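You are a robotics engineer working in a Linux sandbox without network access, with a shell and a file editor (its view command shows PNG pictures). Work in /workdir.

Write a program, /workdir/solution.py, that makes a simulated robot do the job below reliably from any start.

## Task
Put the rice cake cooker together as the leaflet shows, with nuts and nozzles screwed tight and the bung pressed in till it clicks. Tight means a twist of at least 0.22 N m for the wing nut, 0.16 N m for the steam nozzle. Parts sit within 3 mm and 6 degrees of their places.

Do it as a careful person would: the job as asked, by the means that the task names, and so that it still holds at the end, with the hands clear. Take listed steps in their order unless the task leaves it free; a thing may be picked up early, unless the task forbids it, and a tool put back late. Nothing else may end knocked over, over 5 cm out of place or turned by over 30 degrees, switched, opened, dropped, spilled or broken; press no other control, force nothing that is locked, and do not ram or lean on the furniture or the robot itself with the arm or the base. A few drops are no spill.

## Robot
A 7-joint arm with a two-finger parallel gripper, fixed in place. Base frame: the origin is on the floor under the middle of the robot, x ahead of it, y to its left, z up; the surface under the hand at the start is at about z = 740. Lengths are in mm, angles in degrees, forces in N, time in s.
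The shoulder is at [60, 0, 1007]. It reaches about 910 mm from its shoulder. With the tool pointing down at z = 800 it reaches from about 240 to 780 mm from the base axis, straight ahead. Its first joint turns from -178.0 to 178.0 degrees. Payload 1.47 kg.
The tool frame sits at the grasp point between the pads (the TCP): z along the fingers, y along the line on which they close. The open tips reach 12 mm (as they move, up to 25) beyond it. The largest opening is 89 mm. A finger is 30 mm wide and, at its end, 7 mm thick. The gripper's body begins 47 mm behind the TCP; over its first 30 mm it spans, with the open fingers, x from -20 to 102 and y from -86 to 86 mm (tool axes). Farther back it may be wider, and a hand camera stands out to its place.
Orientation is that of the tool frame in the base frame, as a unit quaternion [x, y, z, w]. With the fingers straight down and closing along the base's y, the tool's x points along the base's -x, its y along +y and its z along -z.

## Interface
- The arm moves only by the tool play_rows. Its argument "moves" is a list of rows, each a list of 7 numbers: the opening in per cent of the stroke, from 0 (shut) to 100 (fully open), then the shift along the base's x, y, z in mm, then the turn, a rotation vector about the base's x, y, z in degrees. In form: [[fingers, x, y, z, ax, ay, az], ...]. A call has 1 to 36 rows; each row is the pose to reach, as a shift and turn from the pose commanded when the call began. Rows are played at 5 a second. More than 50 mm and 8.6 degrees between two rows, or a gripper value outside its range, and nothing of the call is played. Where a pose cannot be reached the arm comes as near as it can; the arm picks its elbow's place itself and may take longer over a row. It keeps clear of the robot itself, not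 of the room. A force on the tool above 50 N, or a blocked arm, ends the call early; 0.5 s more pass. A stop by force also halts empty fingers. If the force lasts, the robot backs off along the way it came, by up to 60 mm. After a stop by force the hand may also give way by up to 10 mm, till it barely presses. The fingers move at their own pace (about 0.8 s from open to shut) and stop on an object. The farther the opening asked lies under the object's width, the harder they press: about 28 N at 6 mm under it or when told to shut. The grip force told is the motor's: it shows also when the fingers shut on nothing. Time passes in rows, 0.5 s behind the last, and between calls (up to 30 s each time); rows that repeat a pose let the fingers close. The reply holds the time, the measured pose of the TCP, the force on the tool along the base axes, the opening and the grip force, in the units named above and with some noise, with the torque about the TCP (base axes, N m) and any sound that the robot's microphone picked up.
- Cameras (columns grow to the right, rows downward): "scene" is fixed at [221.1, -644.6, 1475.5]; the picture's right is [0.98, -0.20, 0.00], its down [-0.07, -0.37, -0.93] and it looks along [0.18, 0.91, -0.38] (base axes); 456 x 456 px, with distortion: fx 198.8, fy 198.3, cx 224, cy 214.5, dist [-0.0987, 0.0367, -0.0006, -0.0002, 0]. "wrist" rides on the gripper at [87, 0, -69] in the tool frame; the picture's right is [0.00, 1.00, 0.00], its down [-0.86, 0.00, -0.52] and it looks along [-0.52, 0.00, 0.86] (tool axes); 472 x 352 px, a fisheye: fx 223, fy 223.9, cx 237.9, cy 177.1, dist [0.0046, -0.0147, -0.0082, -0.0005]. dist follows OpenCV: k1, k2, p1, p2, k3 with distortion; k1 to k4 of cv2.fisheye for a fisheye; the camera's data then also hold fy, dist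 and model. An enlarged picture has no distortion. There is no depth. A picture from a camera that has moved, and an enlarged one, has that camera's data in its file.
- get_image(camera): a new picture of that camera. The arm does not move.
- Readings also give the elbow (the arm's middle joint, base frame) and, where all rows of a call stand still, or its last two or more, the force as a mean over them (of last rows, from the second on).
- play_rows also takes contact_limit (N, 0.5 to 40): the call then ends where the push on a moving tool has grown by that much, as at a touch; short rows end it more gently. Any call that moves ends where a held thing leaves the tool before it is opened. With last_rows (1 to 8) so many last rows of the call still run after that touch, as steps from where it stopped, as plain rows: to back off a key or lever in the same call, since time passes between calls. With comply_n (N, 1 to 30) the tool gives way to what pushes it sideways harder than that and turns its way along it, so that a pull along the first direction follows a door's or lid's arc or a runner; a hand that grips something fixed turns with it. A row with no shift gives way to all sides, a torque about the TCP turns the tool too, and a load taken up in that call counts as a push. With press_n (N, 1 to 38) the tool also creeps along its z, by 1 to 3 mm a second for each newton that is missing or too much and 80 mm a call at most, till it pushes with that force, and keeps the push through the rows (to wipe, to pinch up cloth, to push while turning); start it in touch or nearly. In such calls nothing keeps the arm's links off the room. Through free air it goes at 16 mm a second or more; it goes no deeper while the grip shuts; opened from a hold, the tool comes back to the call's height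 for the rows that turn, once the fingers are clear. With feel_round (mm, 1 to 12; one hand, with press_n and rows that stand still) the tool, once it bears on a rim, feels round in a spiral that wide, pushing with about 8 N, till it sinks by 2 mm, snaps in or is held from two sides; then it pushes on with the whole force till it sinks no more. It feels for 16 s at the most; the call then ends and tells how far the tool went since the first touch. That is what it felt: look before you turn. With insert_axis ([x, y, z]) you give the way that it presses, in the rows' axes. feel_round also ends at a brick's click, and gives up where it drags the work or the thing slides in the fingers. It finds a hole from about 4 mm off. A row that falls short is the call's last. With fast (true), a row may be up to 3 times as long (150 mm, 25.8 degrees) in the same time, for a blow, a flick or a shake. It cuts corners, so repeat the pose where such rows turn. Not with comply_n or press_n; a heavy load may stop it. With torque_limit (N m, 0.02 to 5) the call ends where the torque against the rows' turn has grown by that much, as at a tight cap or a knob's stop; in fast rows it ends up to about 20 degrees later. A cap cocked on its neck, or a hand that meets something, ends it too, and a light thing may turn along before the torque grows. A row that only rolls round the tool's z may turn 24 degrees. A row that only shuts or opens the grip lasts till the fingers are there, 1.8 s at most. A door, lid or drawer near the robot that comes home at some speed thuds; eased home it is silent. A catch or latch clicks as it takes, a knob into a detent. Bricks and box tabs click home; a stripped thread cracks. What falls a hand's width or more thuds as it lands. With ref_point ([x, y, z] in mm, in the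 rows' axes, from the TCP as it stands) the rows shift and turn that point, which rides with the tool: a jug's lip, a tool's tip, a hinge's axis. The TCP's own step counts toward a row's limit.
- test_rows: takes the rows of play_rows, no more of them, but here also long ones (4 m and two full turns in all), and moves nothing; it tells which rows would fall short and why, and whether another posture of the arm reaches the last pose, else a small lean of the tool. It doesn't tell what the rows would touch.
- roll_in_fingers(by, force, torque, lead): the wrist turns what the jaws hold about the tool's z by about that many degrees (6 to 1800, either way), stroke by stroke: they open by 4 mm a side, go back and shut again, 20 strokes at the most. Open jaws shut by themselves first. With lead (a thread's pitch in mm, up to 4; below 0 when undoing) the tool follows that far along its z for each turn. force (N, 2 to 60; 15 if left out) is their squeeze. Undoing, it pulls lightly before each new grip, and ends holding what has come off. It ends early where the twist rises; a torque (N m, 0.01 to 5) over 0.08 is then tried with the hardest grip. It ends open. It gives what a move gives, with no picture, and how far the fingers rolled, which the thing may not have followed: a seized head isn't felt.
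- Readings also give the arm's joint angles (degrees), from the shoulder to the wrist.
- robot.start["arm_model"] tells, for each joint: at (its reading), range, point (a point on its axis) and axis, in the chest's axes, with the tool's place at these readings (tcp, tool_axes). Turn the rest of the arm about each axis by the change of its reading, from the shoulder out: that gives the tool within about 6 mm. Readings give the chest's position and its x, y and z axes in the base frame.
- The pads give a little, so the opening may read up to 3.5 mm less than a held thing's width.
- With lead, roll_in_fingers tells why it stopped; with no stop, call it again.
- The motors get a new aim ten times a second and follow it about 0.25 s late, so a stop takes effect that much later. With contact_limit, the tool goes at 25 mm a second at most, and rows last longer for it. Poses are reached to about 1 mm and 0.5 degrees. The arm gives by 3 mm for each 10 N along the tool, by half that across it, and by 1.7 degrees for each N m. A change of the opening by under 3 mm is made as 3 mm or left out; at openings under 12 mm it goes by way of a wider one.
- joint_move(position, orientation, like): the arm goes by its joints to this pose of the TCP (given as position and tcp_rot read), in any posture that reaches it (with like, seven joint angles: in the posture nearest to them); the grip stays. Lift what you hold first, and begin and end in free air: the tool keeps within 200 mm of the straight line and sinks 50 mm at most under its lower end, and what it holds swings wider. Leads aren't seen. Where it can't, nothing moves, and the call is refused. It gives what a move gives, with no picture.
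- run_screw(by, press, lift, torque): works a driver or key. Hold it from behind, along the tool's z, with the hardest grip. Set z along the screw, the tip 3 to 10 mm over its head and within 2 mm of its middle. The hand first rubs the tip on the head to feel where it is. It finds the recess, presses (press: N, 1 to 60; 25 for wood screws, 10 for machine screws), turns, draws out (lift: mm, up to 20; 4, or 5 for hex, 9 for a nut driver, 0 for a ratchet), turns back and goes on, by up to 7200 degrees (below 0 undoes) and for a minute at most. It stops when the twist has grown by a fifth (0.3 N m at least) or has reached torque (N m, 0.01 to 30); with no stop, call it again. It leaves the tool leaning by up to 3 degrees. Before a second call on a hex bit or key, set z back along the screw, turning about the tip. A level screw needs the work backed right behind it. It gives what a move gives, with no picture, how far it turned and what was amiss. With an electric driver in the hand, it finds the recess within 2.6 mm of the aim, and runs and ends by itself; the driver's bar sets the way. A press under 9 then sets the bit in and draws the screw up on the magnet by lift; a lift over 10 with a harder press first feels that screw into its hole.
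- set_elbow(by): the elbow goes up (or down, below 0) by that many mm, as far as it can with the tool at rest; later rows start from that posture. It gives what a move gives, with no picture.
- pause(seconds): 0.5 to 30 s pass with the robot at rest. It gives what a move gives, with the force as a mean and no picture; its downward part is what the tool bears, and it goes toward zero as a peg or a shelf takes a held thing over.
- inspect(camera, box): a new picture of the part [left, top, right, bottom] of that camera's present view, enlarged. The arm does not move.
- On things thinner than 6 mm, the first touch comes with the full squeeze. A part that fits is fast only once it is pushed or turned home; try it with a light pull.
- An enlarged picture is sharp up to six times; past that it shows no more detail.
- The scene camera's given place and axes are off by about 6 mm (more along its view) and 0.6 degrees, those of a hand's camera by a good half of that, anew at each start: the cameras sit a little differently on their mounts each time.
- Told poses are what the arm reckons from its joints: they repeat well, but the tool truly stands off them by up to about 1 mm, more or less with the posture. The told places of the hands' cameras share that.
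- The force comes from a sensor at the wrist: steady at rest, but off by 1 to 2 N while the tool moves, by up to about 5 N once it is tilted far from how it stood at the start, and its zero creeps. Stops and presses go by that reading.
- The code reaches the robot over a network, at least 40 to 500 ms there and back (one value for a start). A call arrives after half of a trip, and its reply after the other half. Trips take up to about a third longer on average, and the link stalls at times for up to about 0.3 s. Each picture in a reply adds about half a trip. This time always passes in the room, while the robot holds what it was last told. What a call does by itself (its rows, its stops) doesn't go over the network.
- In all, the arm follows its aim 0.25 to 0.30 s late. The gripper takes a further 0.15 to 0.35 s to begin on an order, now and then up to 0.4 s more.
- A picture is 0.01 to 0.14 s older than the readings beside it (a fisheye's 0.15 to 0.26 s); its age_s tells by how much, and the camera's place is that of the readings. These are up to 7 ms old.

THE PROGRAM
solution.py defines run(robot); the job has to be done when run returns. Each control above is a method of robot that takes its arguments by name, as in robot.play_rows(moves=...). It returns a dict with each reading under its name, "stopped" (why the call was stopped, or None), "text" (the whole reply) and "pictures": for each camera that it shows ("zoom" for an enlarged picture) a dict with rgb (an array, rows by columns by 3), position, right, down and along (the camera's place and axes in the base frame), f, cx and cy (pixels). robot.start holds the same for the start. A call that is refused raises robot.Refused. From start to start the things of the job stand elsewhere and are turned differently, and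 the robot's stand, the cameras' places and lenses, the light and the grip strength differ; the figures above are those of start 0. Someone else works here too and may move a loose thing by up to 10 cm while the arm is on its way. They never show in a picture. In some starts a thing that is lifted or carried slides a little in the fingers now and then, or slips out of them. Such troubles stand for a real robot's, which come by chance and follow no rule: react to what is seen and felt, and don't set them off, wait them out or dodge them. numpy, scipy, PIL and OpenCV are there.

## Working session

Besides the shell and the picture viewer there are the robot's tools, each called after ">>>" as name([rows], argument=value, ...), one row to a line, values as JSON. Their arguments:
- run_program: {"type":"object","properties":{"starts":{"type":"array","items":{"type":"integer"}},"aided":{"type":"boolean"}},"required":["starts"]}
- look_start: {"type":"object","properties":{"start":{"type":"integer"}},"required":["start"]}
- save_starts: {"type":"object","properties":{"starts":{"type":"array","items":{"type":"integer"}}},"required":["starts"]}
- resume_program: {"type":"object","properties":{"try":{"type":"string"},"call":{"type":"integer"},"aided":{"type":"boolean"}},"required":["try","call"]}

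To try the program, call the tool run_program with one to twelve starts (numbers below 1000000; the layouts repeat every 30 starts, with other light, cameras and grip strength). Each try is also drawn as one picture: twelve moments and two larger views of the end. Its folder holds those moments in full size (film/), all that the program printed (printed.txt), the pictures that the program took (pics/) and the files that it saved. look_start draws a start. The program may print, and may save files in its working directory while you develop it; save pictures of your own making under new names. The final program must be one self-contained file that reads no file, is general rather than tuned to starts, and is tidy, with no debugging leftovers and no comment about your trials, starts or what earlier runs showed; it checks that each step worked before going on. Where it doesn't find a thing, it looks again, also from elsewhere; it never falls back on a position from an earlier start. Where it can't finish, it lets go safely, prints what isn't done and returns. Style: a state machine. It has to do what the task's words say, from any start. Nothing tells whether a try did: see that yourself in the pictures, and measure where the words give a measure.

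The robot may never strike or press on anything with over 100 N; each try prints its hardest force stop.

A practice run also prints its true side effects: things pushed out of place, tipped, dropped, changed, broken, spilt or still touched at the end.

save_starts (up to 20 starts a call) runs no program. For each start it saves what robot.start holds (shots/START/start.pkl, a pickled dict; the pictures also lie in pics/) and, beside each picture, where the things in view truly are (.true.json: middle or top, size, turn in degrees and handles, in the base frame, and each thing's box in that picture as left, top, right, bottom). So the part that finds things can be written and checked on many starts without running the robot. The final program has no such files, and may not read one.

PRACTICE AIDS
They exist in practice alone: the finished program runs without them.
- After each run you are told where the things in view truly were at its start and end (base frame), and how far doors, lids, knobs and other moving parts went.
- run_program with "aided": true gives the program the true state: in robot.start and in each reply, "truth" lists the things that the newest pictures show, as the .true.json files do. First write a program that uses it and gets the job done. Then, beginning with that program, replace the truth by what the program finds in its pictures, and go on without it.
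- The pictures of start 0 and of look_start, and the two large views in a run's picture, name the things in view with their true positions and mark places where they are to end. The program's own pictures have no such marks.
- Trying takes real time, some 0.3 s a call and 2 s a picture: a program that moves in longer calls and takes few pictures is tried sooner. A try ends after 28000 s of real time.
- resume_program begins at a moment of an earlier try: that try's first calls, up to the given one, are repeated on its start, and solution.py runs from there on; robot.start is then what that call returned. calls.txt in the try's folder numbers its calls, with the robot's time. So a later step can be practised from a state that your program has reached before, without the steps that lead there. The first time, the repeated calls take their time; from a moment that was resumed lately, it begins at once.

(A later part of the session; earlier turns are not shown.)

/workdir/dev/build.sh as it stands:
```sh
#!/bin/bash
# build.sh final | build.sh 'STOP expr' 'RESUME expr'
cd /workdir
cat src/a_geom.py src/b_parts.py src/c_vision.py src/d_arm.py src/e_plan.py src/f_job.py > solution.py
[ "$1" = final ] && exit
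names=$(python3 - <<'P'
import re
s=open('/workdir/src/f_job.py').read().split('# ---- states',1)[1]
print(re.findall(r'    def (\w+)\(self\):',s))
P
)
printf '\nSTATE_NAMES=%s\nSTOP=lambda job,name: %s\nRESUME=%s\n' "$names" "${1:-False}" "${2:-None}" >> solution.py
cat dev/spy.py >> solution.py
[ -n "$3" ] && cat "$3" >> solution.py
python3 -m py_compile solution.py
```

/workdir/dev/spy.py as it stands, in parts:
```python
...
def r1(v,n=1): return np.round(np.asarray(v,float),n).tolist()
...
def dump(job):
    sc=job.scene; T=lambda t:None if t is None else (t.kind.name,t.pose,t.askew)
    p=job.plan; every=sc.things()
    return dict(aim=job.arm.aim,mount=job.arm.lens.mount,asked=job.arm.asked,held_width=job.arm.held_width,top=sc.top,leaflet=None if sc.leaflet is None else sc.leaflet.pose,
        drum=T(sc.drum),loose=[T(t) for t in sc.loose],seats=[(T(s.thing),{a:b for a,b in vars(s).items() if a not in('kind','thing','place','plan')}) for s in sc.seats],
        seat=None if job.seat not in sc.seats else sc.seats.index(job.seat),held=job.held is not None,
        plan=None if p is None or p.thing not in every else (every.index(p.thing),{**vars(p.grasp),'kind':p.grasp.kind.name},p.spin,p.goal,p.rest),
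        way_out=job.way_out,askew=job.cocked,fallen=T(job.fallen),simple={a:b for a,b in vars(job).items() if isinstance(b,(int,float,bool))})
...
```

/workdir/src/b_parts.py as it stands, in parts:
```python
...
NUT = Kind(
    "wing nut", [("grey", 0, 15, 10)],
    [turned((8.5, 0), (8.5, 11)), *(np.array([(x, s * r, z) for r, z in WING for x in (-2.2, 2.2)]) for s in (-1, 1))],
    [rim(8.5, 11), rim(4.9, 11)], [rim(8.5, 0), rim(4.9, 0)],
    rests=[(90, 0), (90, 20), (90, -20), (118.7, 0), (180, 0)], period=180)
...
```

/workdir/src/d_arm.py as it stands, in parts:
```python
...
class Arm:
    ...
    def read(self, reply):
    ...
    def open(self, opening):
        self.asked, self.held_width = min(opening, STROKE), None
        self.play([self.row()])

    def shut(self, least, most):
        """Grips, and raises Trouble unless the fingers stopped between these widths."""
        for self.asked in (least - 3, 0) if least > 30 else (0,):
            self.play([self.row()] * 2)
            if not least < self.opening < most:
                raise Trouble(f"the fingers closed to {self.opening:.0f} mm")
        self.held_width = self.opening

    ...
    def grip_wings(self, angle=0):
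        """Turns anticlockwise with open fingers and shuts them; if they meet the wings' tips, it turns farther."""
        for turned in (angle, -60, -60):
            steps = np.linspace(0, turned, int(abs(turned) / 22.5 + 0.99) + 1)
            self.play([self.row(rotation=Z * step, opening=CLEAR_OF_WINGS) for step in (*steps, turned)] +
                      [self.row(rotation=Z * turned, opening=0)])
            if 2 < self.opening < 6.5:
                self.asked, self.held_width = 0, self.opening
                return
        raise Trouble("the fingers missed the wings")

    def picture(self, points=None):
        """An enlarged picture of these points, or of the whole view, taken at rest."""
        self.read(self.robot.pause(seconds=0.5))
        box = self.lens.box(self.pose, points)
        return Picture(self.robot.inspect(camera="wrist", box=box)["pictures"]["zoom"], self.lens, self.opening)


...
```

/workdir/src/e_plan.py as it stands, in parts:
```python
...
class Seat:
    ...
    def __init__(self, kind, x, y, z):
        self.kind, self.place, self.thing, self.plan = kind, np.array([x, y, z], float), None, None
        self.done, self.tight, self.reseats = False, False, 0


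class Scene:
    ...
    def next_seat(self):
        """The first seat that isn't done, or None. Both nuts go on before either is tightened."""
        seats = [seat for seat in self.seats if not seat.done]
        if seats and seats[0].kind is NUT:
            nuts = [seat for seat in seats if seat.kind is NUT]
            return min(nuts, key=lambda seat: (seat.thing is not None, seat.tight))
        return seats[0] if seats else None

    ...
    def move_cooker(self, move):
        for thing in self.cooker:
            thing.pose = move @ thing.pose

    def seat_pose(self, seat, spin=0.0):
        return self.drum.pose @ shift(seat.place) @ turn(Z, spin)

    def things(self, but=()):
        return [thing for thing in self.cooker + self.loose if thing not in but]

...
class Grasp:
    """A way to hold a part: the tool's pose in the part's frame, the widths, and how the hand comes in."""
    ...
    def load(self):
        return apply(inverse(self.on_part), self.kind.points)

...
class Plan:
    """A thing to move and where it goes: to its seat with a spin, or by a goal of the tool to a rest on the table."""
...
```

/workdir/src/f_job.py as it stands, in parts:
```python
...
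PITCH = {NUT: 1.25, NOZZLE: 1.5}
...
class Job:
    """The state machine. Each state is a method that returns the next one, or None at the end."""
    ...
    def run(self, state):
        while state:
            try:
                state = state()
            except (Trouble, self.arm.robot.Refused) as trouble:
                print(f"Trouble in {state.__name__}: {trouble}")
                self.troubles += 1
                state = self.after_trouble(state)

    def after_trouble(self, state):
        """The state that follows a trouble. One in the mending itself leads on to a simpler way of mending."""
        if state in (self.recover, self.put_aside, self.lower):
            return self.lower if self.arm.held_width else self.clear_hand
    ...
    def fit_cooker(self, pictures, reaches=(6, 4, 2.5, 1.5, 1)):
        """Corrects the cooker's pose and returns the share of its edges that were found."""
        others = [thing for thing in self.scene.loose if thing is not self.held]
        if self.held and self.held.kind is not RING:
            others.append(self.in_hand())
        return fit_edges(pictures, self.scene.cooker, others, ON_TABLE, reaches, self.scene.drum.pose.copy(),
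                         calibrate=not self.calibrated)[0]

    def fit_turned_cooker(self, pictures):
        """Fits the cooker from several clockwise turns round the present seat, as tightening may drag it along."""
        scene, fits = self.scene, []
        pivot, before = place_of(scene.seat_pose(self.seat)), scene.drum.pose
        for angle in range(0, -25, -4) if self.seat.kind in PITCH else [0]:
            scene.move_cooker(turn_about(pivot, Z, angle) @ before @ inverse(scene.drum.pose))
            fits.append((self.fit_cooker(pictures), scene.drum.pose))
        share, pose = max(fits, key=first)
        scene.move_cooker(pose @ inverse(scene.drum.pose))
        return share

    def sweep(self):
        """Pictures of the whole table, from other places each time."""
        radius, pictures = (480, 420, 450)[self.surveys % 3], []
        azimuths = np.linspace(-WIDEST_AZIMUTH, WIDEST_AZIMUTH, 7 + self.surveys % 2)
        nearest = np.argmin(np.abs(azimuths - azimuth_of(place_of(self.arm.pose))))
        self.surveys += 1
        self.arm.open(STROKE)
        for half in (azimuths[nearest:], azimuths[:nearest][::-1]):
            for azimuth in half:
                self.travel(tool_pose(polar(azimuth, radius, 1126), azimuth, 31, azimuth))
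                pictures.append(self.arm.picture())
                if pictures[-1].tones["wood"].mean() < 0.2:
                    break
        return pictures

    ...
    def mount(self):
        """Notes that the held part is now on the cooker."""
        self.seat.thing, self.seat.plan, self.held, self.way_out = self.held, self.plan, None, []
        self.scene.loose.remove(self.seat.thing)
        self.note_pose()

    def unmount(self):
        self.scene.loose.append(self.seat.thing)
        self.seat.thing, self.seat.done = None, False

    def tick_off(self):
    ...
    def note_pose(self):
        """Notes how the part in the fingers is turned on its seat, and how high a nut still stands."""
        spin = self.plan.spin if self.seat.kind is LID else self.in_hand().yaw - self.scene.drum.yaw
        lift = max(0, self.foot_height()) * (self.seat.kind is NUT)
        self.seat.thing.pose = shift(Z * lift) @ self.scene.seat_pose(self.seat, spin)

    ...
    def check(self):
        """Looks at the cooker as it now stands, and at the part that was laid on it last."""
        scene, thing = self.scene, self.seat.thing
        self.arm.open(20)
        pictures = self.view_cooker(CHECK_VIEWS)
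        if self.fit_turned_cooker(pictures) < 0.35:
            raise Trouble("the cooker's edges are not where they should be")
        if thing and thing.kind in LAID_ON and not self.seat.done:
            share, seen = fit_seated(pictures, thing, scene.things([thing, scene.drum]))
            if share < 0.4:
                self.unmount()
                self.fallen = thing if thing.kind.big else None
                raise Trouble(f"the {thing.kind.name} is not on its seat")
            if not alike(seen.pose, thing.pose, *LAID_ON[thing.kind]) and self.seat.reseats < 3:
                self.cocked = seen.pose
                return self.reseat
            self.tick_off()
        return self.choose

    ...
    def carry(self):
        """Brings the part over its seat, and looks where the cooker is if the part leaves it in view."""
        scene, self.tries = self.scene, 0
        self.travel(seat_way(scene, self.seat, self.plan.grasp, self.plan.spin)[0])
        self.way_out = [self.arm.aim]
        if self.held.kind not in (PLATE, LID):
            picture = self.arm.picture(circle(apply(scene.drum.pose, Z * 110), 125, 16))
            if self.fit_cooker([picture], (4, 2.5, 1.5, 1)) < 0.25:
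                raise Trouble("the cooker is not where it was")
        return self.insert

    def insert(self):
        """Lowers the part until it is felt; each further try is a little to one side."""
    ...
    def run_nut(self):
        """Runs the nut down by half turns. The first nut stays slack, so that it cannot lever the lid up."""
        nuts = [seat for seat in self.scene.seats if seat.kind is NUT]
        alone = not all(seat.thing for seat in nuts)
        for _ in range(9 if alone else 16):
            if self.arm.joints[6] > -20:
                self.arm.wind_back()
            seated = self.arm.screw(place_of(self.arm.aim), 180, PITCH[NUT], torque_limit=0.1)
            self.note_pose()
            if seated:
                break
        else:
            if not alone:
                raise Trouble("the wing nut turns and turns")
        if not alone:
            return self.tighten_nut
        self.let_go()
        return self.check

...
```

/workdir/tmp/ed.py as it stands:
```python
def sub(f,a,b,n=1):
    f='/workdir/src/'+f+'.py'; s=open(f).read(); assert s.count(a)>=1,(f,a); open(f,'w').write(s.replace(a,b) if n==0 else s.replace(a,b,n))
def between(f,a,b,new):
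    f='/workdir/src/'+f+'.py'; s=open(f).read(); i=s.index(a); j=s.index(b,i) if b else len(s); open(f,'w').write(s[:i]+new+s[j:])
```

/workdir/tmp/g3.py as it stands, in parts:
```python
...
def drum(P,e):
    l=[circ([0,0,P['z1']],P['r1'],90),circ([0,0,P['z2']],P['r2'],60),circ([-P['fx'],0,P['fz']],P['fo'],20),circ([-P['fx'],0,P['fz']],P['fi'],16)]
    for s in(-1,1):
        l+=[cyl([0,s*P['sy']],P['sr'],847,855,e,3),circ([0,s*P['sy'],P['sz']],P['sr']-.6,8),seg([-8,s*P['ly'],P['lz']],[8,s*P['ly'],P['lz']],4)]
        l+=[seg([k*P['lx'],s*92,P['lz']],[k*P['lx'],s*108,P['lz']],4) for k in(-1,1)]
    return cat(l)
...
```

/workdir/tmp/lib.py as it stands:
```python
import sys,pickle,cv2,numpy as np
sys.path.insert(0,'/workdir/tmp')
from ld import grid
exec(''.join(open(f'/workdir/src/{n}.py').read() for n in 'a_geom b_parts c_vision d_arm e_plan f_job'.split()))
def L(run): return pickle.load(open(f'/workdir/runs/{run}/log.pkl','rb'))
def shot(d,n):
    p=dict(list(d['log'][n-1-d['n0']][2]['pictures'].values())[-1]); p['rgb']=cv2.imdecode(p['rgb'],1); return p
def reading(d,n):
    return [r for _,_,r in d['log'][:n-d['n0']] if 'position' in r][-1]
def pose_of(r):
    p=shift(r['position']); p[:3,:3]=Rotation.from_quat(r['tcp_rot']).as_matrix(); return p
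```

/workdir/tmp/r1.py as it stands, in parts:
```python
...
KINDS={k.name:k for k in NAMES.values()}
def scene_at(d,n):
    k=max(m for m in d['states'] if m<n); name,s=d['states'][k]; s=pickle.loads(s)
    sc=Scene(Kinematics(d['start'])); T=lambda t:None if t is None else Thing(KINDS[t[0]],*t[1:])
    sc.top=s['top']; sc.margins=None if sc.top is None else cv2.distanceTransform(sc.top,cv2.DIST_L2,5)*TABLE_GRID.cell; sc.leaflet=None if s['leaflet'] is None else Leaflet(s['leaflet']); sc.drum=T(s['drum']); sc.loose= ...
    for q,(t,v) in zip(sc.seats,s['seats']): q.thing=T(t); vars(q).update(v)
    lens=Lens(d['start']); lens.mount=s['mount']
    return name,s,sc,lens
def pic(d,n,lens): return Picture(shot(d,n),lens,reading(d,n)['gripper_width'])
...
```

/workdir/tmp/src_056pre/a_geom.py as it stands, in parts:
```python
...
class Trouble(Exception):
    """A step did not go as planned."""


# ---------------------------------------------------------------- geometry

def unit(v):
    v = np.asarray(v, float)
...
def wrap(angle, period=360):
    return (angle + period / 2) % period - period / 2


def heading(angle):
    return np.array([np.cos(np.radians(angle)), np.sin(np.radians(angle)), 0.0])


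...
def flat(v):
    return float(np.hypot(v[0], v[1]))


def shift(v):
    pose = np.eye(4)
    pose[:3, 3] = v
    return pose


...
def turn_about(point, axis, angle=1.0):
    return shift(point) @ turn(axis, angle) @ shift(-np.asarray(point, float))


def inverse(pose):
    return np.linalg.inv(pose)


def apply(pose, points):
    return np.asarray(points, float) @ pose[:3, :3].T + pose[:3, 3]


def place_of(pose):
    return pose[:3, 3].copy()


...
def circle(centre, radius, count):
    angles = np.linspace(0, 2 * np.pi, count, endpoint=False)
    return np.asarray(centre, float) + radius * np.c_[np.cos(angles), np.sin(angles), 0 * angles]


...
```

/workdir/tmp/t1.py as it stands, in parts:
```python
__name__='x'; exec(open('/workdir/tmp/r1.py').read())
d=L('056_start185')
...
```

```bash
cd /workdir; cat > tmp/e2.py <<'E'
import sys; sys.path.insert(0,'/workdir/tmp')
from ed import *
f,e,d,a='f_job','e_plan','d_arm','a_geom'
between(f,'    def fit_turned_cooker(self, pictures):','    def sweep(self):','''    def fit_turned_cooker(self, pictures, pivot, angles):
        """The same, by the best of the fits that start from these turns round the pivot."""
        scene, before, fits = self.scene, self.scene.drum.pose, []
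        for angle in angles:
            scene.move_cooker(turn_about(pivot, Z, angle) @ before @ inverse(scene.drum.pose))
            fits.append((self.fit_cooker(pictures), scene.drum.pose))
        share, pose = max(fits, key=first)
        scene.move_cooker(pose @ inverse(scene.drum.pose))
        return share

    def track_cooker(self, pictures, least_share):
        """Follows the cooker where tightening has dragged it round the present seat, or a knock has turned it."""
        scene, dragged = self.scene, self.seat.thing and self.seat.kind in PITCH
        self.fit_turned_cooker(pictures, place_of(scene.seat_pose(self.seat)), range(0, -25, -4) if dragged else [0])
        if self.fit_turned_cooker(pictures, place_of(scene.drum.pose), range(-12, 13, 4)) < least_share:
            raise Trouble("the cooker's edges are not where they should be")

''')
sub(f,'''        if self.fit_turned_cooker(pictures) < 0.35:
            raise Trouble("the cooker's edges are not where they should be")
''','''        self.track_cooker(pictures, 0.35)
''')
sub(f,'''            picture = self.arm.picture(circle(apply(scene.drum.pose, Z * 110), 125, 16))
            if self.fit_cooker([picture], (4, 2.5, 1.5, 1)) < 0.25:
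                raise Trouble("the cooker is not where it was")
''','''            self.track_cooker([self.arm.picture(circle(apply(scene.drum.pose, Z * 110), 125, 16))], 0.35)
''')
E
python3 tmp/e2.py; sed -n 70,130p dev/spy.py
```

```text
        plan=None if p is None or p.thing not in every else (every.index(p.thing),{**vars(p.grasp),'kind':p.grasp.kind.name},p.spin,p.goal,p.rest),
        way_out=job.way_out,askew=job.cocked,fallen=T(job.fallen),simple={a:b for a,b in vars(job).items() if isinstance(b,(int,float,bool))})
def restore(job,d):
    sc=job.scene; T=lambda t:None if t is None else Thing(KINDS[t[0]],*t[1:])
    job.arm.lens.mount=d['mount']; job.arm.asked=d['asked']; job.arm.held_width=d['held_width']; sc.top=d['top']; sc.margins=cv2.distanceTransform(sc.top,cv2.DIST_L2,5)*TABLE_GRID.cell; sc.leaflet=None if d['leaflet'] is None else Leaflet(d['leaflet'])
    sc.drum=T(d['drum']); sc.loose=[T(t) for t in d['loose']]
    for s,(t,v) in zip(sc.seats,d['seats']): s.thing=T(t); vars(s).update(v)
    job.seat=None if d['seat'] is None else sc.seats[d['seat']]
    if d['plan']:
        i,g,spin,goal,rest=d['plan']; G=Grasp.__new__(Grasp); G.straight=False; vars(G).update(g); G.kind=KINDS[g['kind']]
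        job.plan=Plan(sc.things()[i],G,spin,goal,rest)
    if job.seat and job.seat.thing: job.seat.plan=job.plan
    job.held=job.plan.thing if d['held'] else None
    vars(job).update(d['simple']); job.way_out=d.get('way_out',[]); job.cocked=d.get('askew'); job.fallen=next((t for t in sc.loose if t.askew),T(d.get('fallen')))
STATES={}
class Stop(BaseException): pass
def watch(name):
    f=getattr(Job,name)
    @functools.wraps(f)
    def g(self):
        if DEPTH: return f(self)
        STATES[SPY.n]=(name,pickle.dumps(dump(self)))
        p=self.plan
        say(f"== #{SPY.n} t{SPY.t} {name} seat {self.seat and self.seat.kind.name} "+(f"{p.thing.kind.name} tilt {p.thing.tilt:.0f} at {r1(p.thing.middle,0)} r{flat(p.thing.middle-SHOULDER):.0f} lean {angle_between((p.thing.pose@p.grasp.on_part)[:3,2],-Z):.0f} "+('seat' if p.goal is None else f'to {r1(p.rest[:3,3],0)}') if name=='pick' else f'by {r1(place_of(p.goal)-place_of(p.thing.pose@p.grasp.on_part),0)}' if name=='push_cooker' else ''))
        if STOP(self,name): raise Stop()
        DEPTH.append(1)
        try: return f(self)
        except Trouble as e: say('!! TROUBLE',name,e); raise
        finally: DEPTH.pop()
    setattr(Job,name,g)
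DEPTH=[]
_fo=Job.foot_height
def _foot(self):
    h=_fo(self)
    if self.held: say(f'    FOOT #{SPY.n} {self.seat.kind.name} {h:.1f}')
    return h
Job.foot_height=_foot
for _n in STATE_NAMES: watch(_n)
def run(robot):
    global SPY
    SPY=Spy(robot); first=robot.start; state='survey'
    try:
        if RESUME:
            old=pickle.load(open(f'/workdir/runs/{RESUME[0]}/log.pkl','rb')); first=old['start']; SPY.start=first
            job=Job(SPY); state,d=old['states'][RESUME[1]]; d0=pickle.loads(d); restore(job,d0); SPY.n=RESUME[1]
            job.arm.aim=d0['aim']; job.arm.read(robot.start if 'position' in robot.start else [r for _,_,r in old['log'][:RESUME[1]-old['n0']] if 'position' in r][-1])
            state=RESUME[2] if len(RESUME)>2 else state
        else: job=Job(SPY)
        job.run(getattr(job,state))
    except Stop: pass
    except Exception: say(traceback.format_exc()); print(traceback.format_exc()[-600:])
    pickle.dump(dict(log=LOG,states=STATES,start=first,n0=RESUME[1] if RESUME else 0),open('log.pkl','wb'))
```

```bash
cd /workdir; nproc; cat > tmp/t2.py <<'E'
__name__='x'; exec(open('/workdir/tmp/r1.py').read())
import types
rng=np.random.default_rng(0)
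run=sys.argv[1]; d=L(run); ks=sorted(d['states'])
text=open(f'/workdir/runs/{run}/log.txt').read()
marks=[(int(a),b) for a,b in re.findall(r'== #(\d+) \S+ (\w+)',text)]
out=[]
for (a,name),(b,_) in zip(marks,marks[1:]):
    if name not in('check','carry') or d['states'][a][0]!=name: continue
    ns=[n for n,(nm,kw,r) in enumerate(d['log'],1+d['n0']) if nm=='inspect' and a<n<=b]
    if not ns: continue
    for pert in (0,1):
        _,s,sc,lens=scene_at(d,a+1)
        job=Job.__new__(Job); job.scene=sc; job.calibrated=True; job.seat=sc.seats[s['seat']]; job.held=None
        P=[pic(d,n,lens) for n in ns]
        if s['held']:
            i,g,spin,goal,rest=s['plan']; G=Grasp.__new__(Grasp); vars(G).update(g); G.kind=KINDS[g['kind']]
            job.plan=Plan(sc.things()[i],G); job.held=job.plan.thing; job.arm=types.SimpleNamespace(pose=P[0].tool)
        if pert:
            dv=heading(rng.uniform(0,360))*rng.uniform(0,8); dy=rng.uniform(-12,12)
            sc.move_cooker(shift(dv)@turn_about(place_of(sc.drum.pose),Z,dy))
        else: dv=0*Z; dy=0
        t0=time.time(); ok=True
        try: job.track_cooker(P,0.35)
        except Trouble: ok=False
        t0=time.time()-t0
        share=job.fit_cooker(P,(1,))
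        u=[u for _,_,r in d['log'][:ns[-1]-d['n0']] for u in r.get('truth',[]) or [] if u['name']=='cooker drum'][-1]
        err=flat(apply(sc.drum.pose,[-3.2,0,60])-u['centre']); yaw=abs(wrap(sc.drum.yaw-u['yaw']))
        out.append((run,a,name,len(sc.cooker),pert,flat(dv),dy,ok,share,err,yaw,t0))
pickle.dump(out,open(f'/workdir/tmp/t2_{run}.pkl','wb'))
E
cat > tmp/t2s.py <<'E'
import glob,pickle,numpy as np
R=[r for f in glob.glob('/workdir/tmp/t2_*.pkl') for r in pickle.load(open(f,'rb'))]
for name in('check','carry'):
  for p in (0,1):
    a=[r for r in R if r[2]==name and r[4]==p]; ok=[r for r in a if r[7]]
    v=np.array([r[8:] for r in ok])
    print(name,p,len(a),'refused',len(a)-len(ok),'share',np.percentile(v[:,0],[0,5,50]).round(2),'err',np.percentile(v[:,1],[50,95,100]).round(1),'yaw',np.percentile(v[:,2],[50,95,100]).round(1),'t',v[:,3].mean().round(2))
    for r in a:
        if r[7] and (r[9]>2.5 or r[10]>1.3): print('    ',r[:4],np.round(r[5:],2))
E
rm -f tmp/t2_*.pkl; time (ls runs | grep ^056_ | OMP_NUM_THREADS=1 xargs -P 4 -n 1 python3 tmp/t2.py); python3 tmp/t2s.py
```

```text
2
Still running in the background as job /tmp/bash_jobs.1000/b865329e5aa1 (pid 16779).
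```

```bash
cd /workdir; cat > tmp/e3.py <<'E'
import sys; sys.path.insert(0,'/workdir/tmp')
from ed import *
f,e,d,a='f_job','e_plan','d_arm','a_geom'
sub(a,'''    """A step did not go as planned."""
''','''    """A step did not go as planned."""


class Missed(Trouble):
    """The fingers shut without finding the part between them."""
''')
sub(d,'''            if not least < self.opening < most:
                raise Trouble(f"the fingers closed to {self.opening:.0f} mm")
''','''            if self.opening <= least:
                raise Missed(f"the fingers closed to {self.opening:.0f} mm")
            if self.opening >= most:
                raise Trouble(f"the fingers stopped at {self.opening:.0f} mm")
''')
sub(d,'''            if 2 < self.opening < 6.5:
                self.asked, self.held_width = 0, self.opening
                return
        raise Trouble("the fingers missed the wings")
''','''            if self.opening <= 2:
                raise Missed("there are no wings between the fingers")
            if self.opening < 6.5:
                self.asked, self.held_width = 0, self.opening
                return
        raise Trouble("the fingers do not lie flat on the wings")
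''')
sub(e,'''        self.kind, self.place, self.thing, self.plan = kind, np.array([x, y, z], float), None, None
        self.done, self.tight, self.reseats = False, False, 0
''','''        self.kind, self.place, self.reseats = kind, np.array([x, y, z], float), 0
        self.vacate()

    def vacate(self):
        self.thing = self.plan = None
        self.half_turns, self.run_down, self.tight, self.done = 0, False, False, False
''')
sub(e,'''Both nuts go on before either is tightened."""''','''Both nuts are run down before either is tightened."""''')
sub(e,'''key=lambda seat: (seat.thing is not None, seat.tight))''','''key=lambda seat: (seat.tight, seat.run_down, seat.thing is None))''')
sub(f,'''        self.seat.thing, self.seat.done = None, False
''','''        self.seat.vacate()
''')
sub(f,'''                self.troubles += 1
                state = self.after_trouble(state)

    def after_trouble(self, state):
        """The state that follows a trouble. One in the mending itself leads on to a simpler way of mending."""
''','''                state = self.after_trouble(state, trouble)

    def after_trouble(self, state, trouble):
        """The state that follows a trouble. One in the mending itself leads on to a simpler way of mending."""
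        self.troubles += 1
        if isinstance(trouble, Missed) and state in (self.regrip, self.run_nut, self.tighten_nut):
            self.unmount()
''')
sub(f,'''        nuts = [seat for seat in self.scene.seats if seat.kind is NUT]
        alone = not all(seat.thing for seat in nuts)
        for _ in range(9 if alone else 16):
''','''        alone = not all(seat.thing for seat in self.scene.seats if seat.kind is NUT)
        for _ in range(9 - self.seat.half_turns if alone else 16):
''')
sub(f,'''            self.note_pose()
            if seated:
                break
''','''            self.seat.half_turns += 1
            self.note_pose()
            if seated:
                break
''')
sub(f,'''                raise Trouble("the wing nut turns and turns")
''','''                raise Trouble("the wing nut turns and turns")
        self.seat.run_down = True
''')
E
python3 tmp/e3.py; grep -n "seat.plan\|\.plan\b" src/f_job.py | head -60
```

```text
27:        self.seat = self.plan = self.held = self.cocked = self.fallen = None
53:        load, self.way_out = self.plan.grasp.load if self.held else None, []
62:        return self.scene.room([self.held]).gap(pose, round(self.arm.opening), self.plan.grasp.load) > 25
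166:        return Thing(self.plan.grasp.kind, self.arm.pose @ inverse(self.plan.grasp.on_part))
174:            self.plan.grasp.on_part = inverse(seen.pose) @ self.arm.pose
184:        if self.plan is None or self.plan.spin is None or not thing.kind is self.plan.thing.kind is self.seat.kind:
186:        seated = Thing(thing.kind, self.scene.seat_pose(self.seat, self.plan.spin))
192:        self.seat.thing, self.seat.plan, self.held, self.way_out = self.held, self.plan, None, []
205:        spin = self.plan.spin if self.seat.kind is LID else self.in_hand().yaw - self.scene.drum.yaw
225:        self.arm.open(self.plan.grasp.opening)
237:        self.arm.open(self.plan.grasp.opening + 4)
238:        self.held.pose, self.held = self.plan.rest, None
268:            self.seat.thing, self.seat.plan = Thing(kind, scene.seat_pose(self.seat, self.plan.spin)), self.plan
367:        self.plan = options[-1]
368:        return self.push_cooker if self.plan.thing is scene.drum else self.pick
374:        thing, grasp = self.plan.thing, self.plan.grasp
393:        return self.transfer if self.plan.goal is not None else self.carry
397:        thing, grasp = self.plan.thing, self.plan.grasp
404:        return self.transfer if self.plan.goal is not None else self.carry
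407:        self.put_down(self.plan.goal)
413:        self.travel(seat_way(scene, self.seat, self.plan.grasp, self.plan.spin)[0])
421:        arm, kind, grasp = self.arm, self.seat.kind, self.plan.grasp
433:        _, near, tool = shift(offsets[self.tries]) @ seat_way(self.scene, self.seat, grasp, self.plan.spin)
449:        self.plan = self.seat.plan
450:        thing, grasp = self.seat.thing, self.plan.grasp
466:        arm, tool = self.arm, self.scene.drum.pose @ self.plan.grasp.on_part
467:        back = shift(STAND_OFF * unit(place_of(tool) - place_of(self.plan.goal)))
468:        arm.open(self.plan.grasp.opening)
472:        arm.feel(self.plan.goal, force=12)
483:        centre = place_of(arm.aim @ inverse(self.plan.grasp.on_part))
500:        self.plan = Plan(thing, grasp)
574:        arm.open(self.plan.grasp.opening)
610:        thing, grasp = self.held, self.plan.grasp
612:        self.plan = set_down(self.scene, thing, grasp) or whence
613:        self.put_down(self.plan.goal)
627:        self.arm.open(max(self.arm.opening + 8, self.plan.grasp.opening if self.plan else 0))
```

```bash
cat /tmp/bash_jobs.1000/b865329e5aa1/stdout /tmp/bash_jobs.1000/b865329e5aa1/stderr | tail -40
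```

```text
2
check 0 158 refused 0 share [0.44 0.61 0.74] err [0.9 1.8 2.2] yaw [0.3 0.7 0.9] t 8.16
check 1 158 refused 2 share [0.44 0.61 0.75] err [0.9 1.8 2.2] yaw [0.3 0.7 1. ] t 8.2
carry 0 113 refused 0 share [0.45 0.54 0.72] err [0.9 1.7 2.3] yaw [0.3 0.9 9.8] t 3.25
     ('056_start186', 79, 'carry', 2) [0.   0.   1.   0.57 0.84 9.78 1.48]
carry 1 113 refused 7 share [0.42 0.52 0.72] err [0.9 1.9 2.5] yaw [ 0.3  0.9 19.4] t 3.22
     ('056_start190', 628, 'carry', 12) [ 7.54 -3.24  1.    0.52  1.05  3.89  2.3 ]
     ('056_start186', 79, 'carry', 2) [ 6.51  9.91  1.    0.58  1.11 19.36  1.55]
     ('056_start186', 461, 'carry', 7) [ 7.12 10.42  1.    0.44  0.85 16.51  3.38]
     ('056_start180', 1014, 'carry', 12) [ 7.54 -3.24  1.    0.42  2.49  1.51  4.98]

real	15m16.453s
user	30m10.989s
sys	0m2.747s
```

```bash
cd /workdir; cat > tmp/e4.py <<'E'
import sys; sys.path.insert(0,'/workdir/tmp')
from ed import *
f='f_job'
between(f,'    def fit_turned_cooker(self','    def track_cooker','''    def fit_turned_cooker(self, pictures, pivot, angles):
        """The same, starting from each of these turns round the pivot. A turned fit has to be clearly the best."""
        scene, before, fits = self.scene, self.scene.drum.pose, []
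        for angle in angles:
            scene.move_cooker(turn_about(pivot, Z, angle) @ before @ inverse(scene.drum.pose))
            share = self.fit_cooker(pictures)
            fits.append((share + 0.08 * (angle == 0), share, scene.drum.pose))
        _, share, pose = max(fits, key=first)
        scene.move_cooker(pose @ inverse(scene.drum.pose))
        return share

''')
sub(f,'def track_cooker(self, pictures, least_share):','def track_cooker(self, pictures):')
sub(f,'range(-12, 13, 4)) < least_share:','range(-12, 13, 4)) < 0.35:')
sub(f,'self.track_cooker(pictures, 0.35)','self.track_cooker(pictures)')
sub(f,'125, 16))], 0.35)','125, 16))])')
E
python3 tmp/e4.py; sed -i 's/track_cooker(P,0.35)/track_cooker(P)/' tmp/t2.py; rm -f tmp/t2_*.pkl; time (for r in 185 186 190 180; do echo 056_start$r; done | OMP_NUM_THREADS=1 xargs -P 2 -n 1 python3 tmp/t2.py); python3 tmp/t2s.py
```

```text
check 0 46 refused 0 share [0.44 0.54 0.74] err [1.  1.6 1.8] yaw [0.3 0.7 0.7] t 3.85
check 1 46 refused 1 share [0.44 0.51 0.74] err [0.9 1.6 1.8] yaw [0.3 0.6 0.7] t 3.91
carry 0 33 refused 0 share [0.45 0.5  0.71] err [1.  1.5 1.7] yaw [0.3 0.7 0.8] t 1.51
carry 1 33 refused 3 share [0.42 0.46 0.72] err [1.  1.6 2.5] yaw [ 0.4  8.7 16.5] t 1.52
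     ('056_start190', 79, 'carry', 2) [6.51 9.91 1.   0.49 1.02 6.03 0.65]
     ('056_start190', 628, 'carry', 12) [ 7.54 -3.24  1.    0.52  1.05  3.89  2.54]
     ('056_start186', 79, 'carry', 2) [ 6.51  9.91  1.    0.55  0.72 10.87  0.73]
     ('056_start186', 461, 'carry', 7) [ 7.12 10.42  1.    0.44  0.85 16.51  1.52]
     ('056_start180', 1014, 'carry', 12) [ 7.54 -3.24  1.    0.42  2.49  1.51  2.22]
real	4m59.683s
user	7m52.629s
sys	0m0.746s
```

```bash
cd /workdir; dev/build.sh False "('056_start185', 183)"
```

```text
(no output)
```

>>> resume_program(try="056_start185", call=183, aided=true)

```text
start 185: the program ran to its end; ended at 2063 s after 751 calls; force stops 0; side effects: none; picture: runs/057_start185/film.png
truly, at the start (base frame, mm): cooker drum middle [332.0, 412.0, 800.0], turned -45.0 degrees; splash plate middle [567.0, 323.0, 786.0], turned -38.0 degrees; sealing ring middle [444.0, 162.0, 744.0], turned -34.0 degrees; cooker lid middle [227.0, 692.0, 755.0], turned -28.0 degrees; bamboo tube middle [411.0, 566.0, 795.0], turned -137.0 degrees; bamboo tube middle [134.0, 372.0, 795.0], turned 56.0 degrees; bamboo tube middle [88.0, 536.0, 795.0], turned 168.0 degrees; wing nut middle [25.0, 580.0, 748.0], turned -65.0 degrees; wing nut middle [286.0, 219.0, 748.0], turned -13.0 degrees; steam nozzle middle [113.0, 475.0, 751.0], turned -172.0 degrees; steam nozzle middle [204.0, 320.0, 751.0], turned -81.0 degrees; steam nozzle middle [151.0, 516.0, 751.0], turned -167.0 degrees; filler bung middle [677.0, 181.0, 755.0], turned -92.0 degrees
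truly, at the end (base frame, mm): cooker drum middle [334.0, 422.0, 800.0], turned -59.0 degrees; sealing ring middle [336.0, 419.0, 844.0], turned -13.0 degrees; cooker lid middle [335.0, 419.0, 863.0], turned -59.0 degrees; bamboo tube middle [361.0, 376.0, 940.0], turned -75.0 degrees; bamboo tube middle [336.0, 419.0, 940.0], turned 98.0 degrees; bamboo tube middle [310.0, 462.0, 940.0], turned -159.0 degrees; wing nut middle [250.0, 368.0, 863.0], turned -164.0 degrees; wing nut middle [421.0, 471.0, 863.0], turned -108.0 degrees; steam nozzle middle [361.0, 376.0, 891.0], turned -6.0 degrees; steam nozzle middle [309.0, 462.0, 891.0], turned -15.0 degrees; steam nozzle middle [335.0, 419.0, 891.0], turned -53.0 degrees; filler bung middle [277.0, 516.0, 843.0], turned 13.0 degrees; cooker leaflet middle [732.0, 445.0, 873.0], turned -40.0 degrees
Trouble in run_nut: there are no wings between the fingers
Trouble in pick: the fingers closed to 11 mm
Trouble in pick: the part slipped out of the fingers
The cooker is together.
```

```bash
cd /workdir; cp -r src tmp/src_057; dev/build.sh False None; awk 'length>120{print FILENAME":"FNR}' src/*.py; grep -n "==\|TROUBLE" runs/057_start185/log.txt | sed -n 1,60p | cut -c1-140
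```

```text
1:== #183 t0 run_nut seat wing nut 
5:!! TROUBLE run_nut there are no wings between the fingers
6:== #186 t347.6 recover seat wing nut 
7:== #186 t347.6 clear_hand seat wing nut 
10:== #188 t350.3 survey seat wing nut 
21:== #207 t374.7 find_cooker seat wing nut 
30:== #221 t400.0 take_stock seat wing nut 
35:== #221 t400.0 look_closer seat wing nut 
36:== #221 t400.0 choose seat wing nut 
37:== #221 t400.0 pick seat wing nut wing nut tilt 90 at [25.0, 579.0, 748.0] r580 lean 24 to [155.0, 655.0, 748.0]
50:== #235 t441.2 transfer seat wing nut 
58:== #242 t456.4 choose seat wing nut 
59:== #242 t456.4 pick seat wing nut wing nut tilt 90 at [162.0, 647.0, 748.0] r655 lean 0 to [558.0, 287.0, 740.0]
71:== #255 t478.9 transfer seat wing nut 
79:== #262 t500.0 choose seat wing nut 
80:== #262 t500.0 pick seat wing nut wing nut tilt 0 at [558.0, 287.0, 751.0] r575 lean 0 seat
86:== #268 t508.3 choose seat wing nut 
87:== #268 t508.3 pick seat wing nut wing nut tilt 0 at [555.0, 286.0, 751.0] r572 lean 0 seat
97:== #279 t529.3 carry seat wing nut 
109:== #284 t538.0 insert seat wing nut 
114:== #287 t546.3 start_thread seat wing nut 
118:== #290 t552.0 run_nut seat wing nut 
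139:== #310 t626.7 check seat wing nut 
157:== #317 t636.7 choose seat wing nut 
158:== #317 t636.7 pick seat wing nut wing nut tilt 119 at [230.0, 341.0, 747.0] r381 lean 24 to [508.0, 239.0, 753.0]
170:!! TROUBLE pick the fingers closed to 11 mm
171:== #330 t669.4 recover seat wing nut 
172:== #330 t669.4 clear_hand seat wing nut 
177:== #334 t675.8 survey seat wing nut 
188:== #351 t696.8 find_cooker seat wing nut 
196:== #364 t720.8 take_stock seat wing nut 
201:== #364 t720.8 look_closer seat wing nut 
202:== #364 t720.8 choose seat wing nut 
203:== #364 t720.8 pick seat wing nut bamboo tube tilt 0 at [133.0, 371.0, 795.0] r378 lean 0 to [223.0, 609.0, 740.0]
213:== #375 t757.2 transfer seat wing nut 
219:== #380 t767.8 choose seat wing nut 
220:== #380 t767.8 pick seat wing nut wing nut tilt 90 at [237.0, 339.0, 749.0] r382 lean 24 to [521.0, 229.0, 749.0]
233:== #394 t793.5 transfer seat wing nut 
240:== #400 t810.8 choose seat wing nut 
241:== #400 t810.8 pick seat wing nut wing nut tilt 90 at [510.0, 229.0, 749.0] r505 lean 0 to [505.0, 227.0, 740.0]
245:== #404 t815.5 choose seat wing nut 
246:== #404 t815.5 pick seat wing nut wing nut tilt 91 at [504.0, 229.0, 749.0] r500 lean 0 to [543.0, 289.0, 749.0]
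257:== #416 t840.5 transfer seat wing nut 
264:== #422 t853.0 choose seat wing nut 
265:== #422 t853.0 pick seat wing nut wing nut tilt 91 at [541.0, 278.0, 748.0] r555 lean 0 to [536.0, 275.0, 740.0]
277:== #435 t875.4 transfer seat wing nut 
285:== #442 t889.9 choose seat wing nut 
286:== #442 t889.9 pick seat wing nut wing nut tilt 0 at [536.0, 275.0, 751.0] r550 lean 0 seat
298:== #455 t909.6 carry seat wing nut 
308:== #458 t913.7 insert seat wing nut 
313:== #461 t921.9 start_thread seat wing nut 
317:== #464 t928.2 run_nut seat wing nut 
340:== #486 t1016.2 tighten_nut seat wing nut 
349:== #494 t1025.1 check seat wing nut 
367:== #501 t1032.9 choose seat wing nut 
368:== #501 t1032.9 regrip seat wing nut 
375:== #507 t1051.0 run_nut seat wing nut 
377:== #508 t1053.5 tighten_nut seat wing nut 
393:== #523 t1069.0 check seat wing nut 
411:== #530 t1078.0 choose seat wing nut 
```

```bash
cd /workdir; dev/build.sh final; python3 -m py_compile solution.py; cp solution.py tmp/final_058.py; wc -l solution.py; tail -5 solution.py; grep -n "open(\|pickle\|truth" solution.py | grep -v "arm.open\|def open"
```

```text
2255 solution.py


def run(robot):
    job = Job(robot)
    job.run(job.survey)
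```

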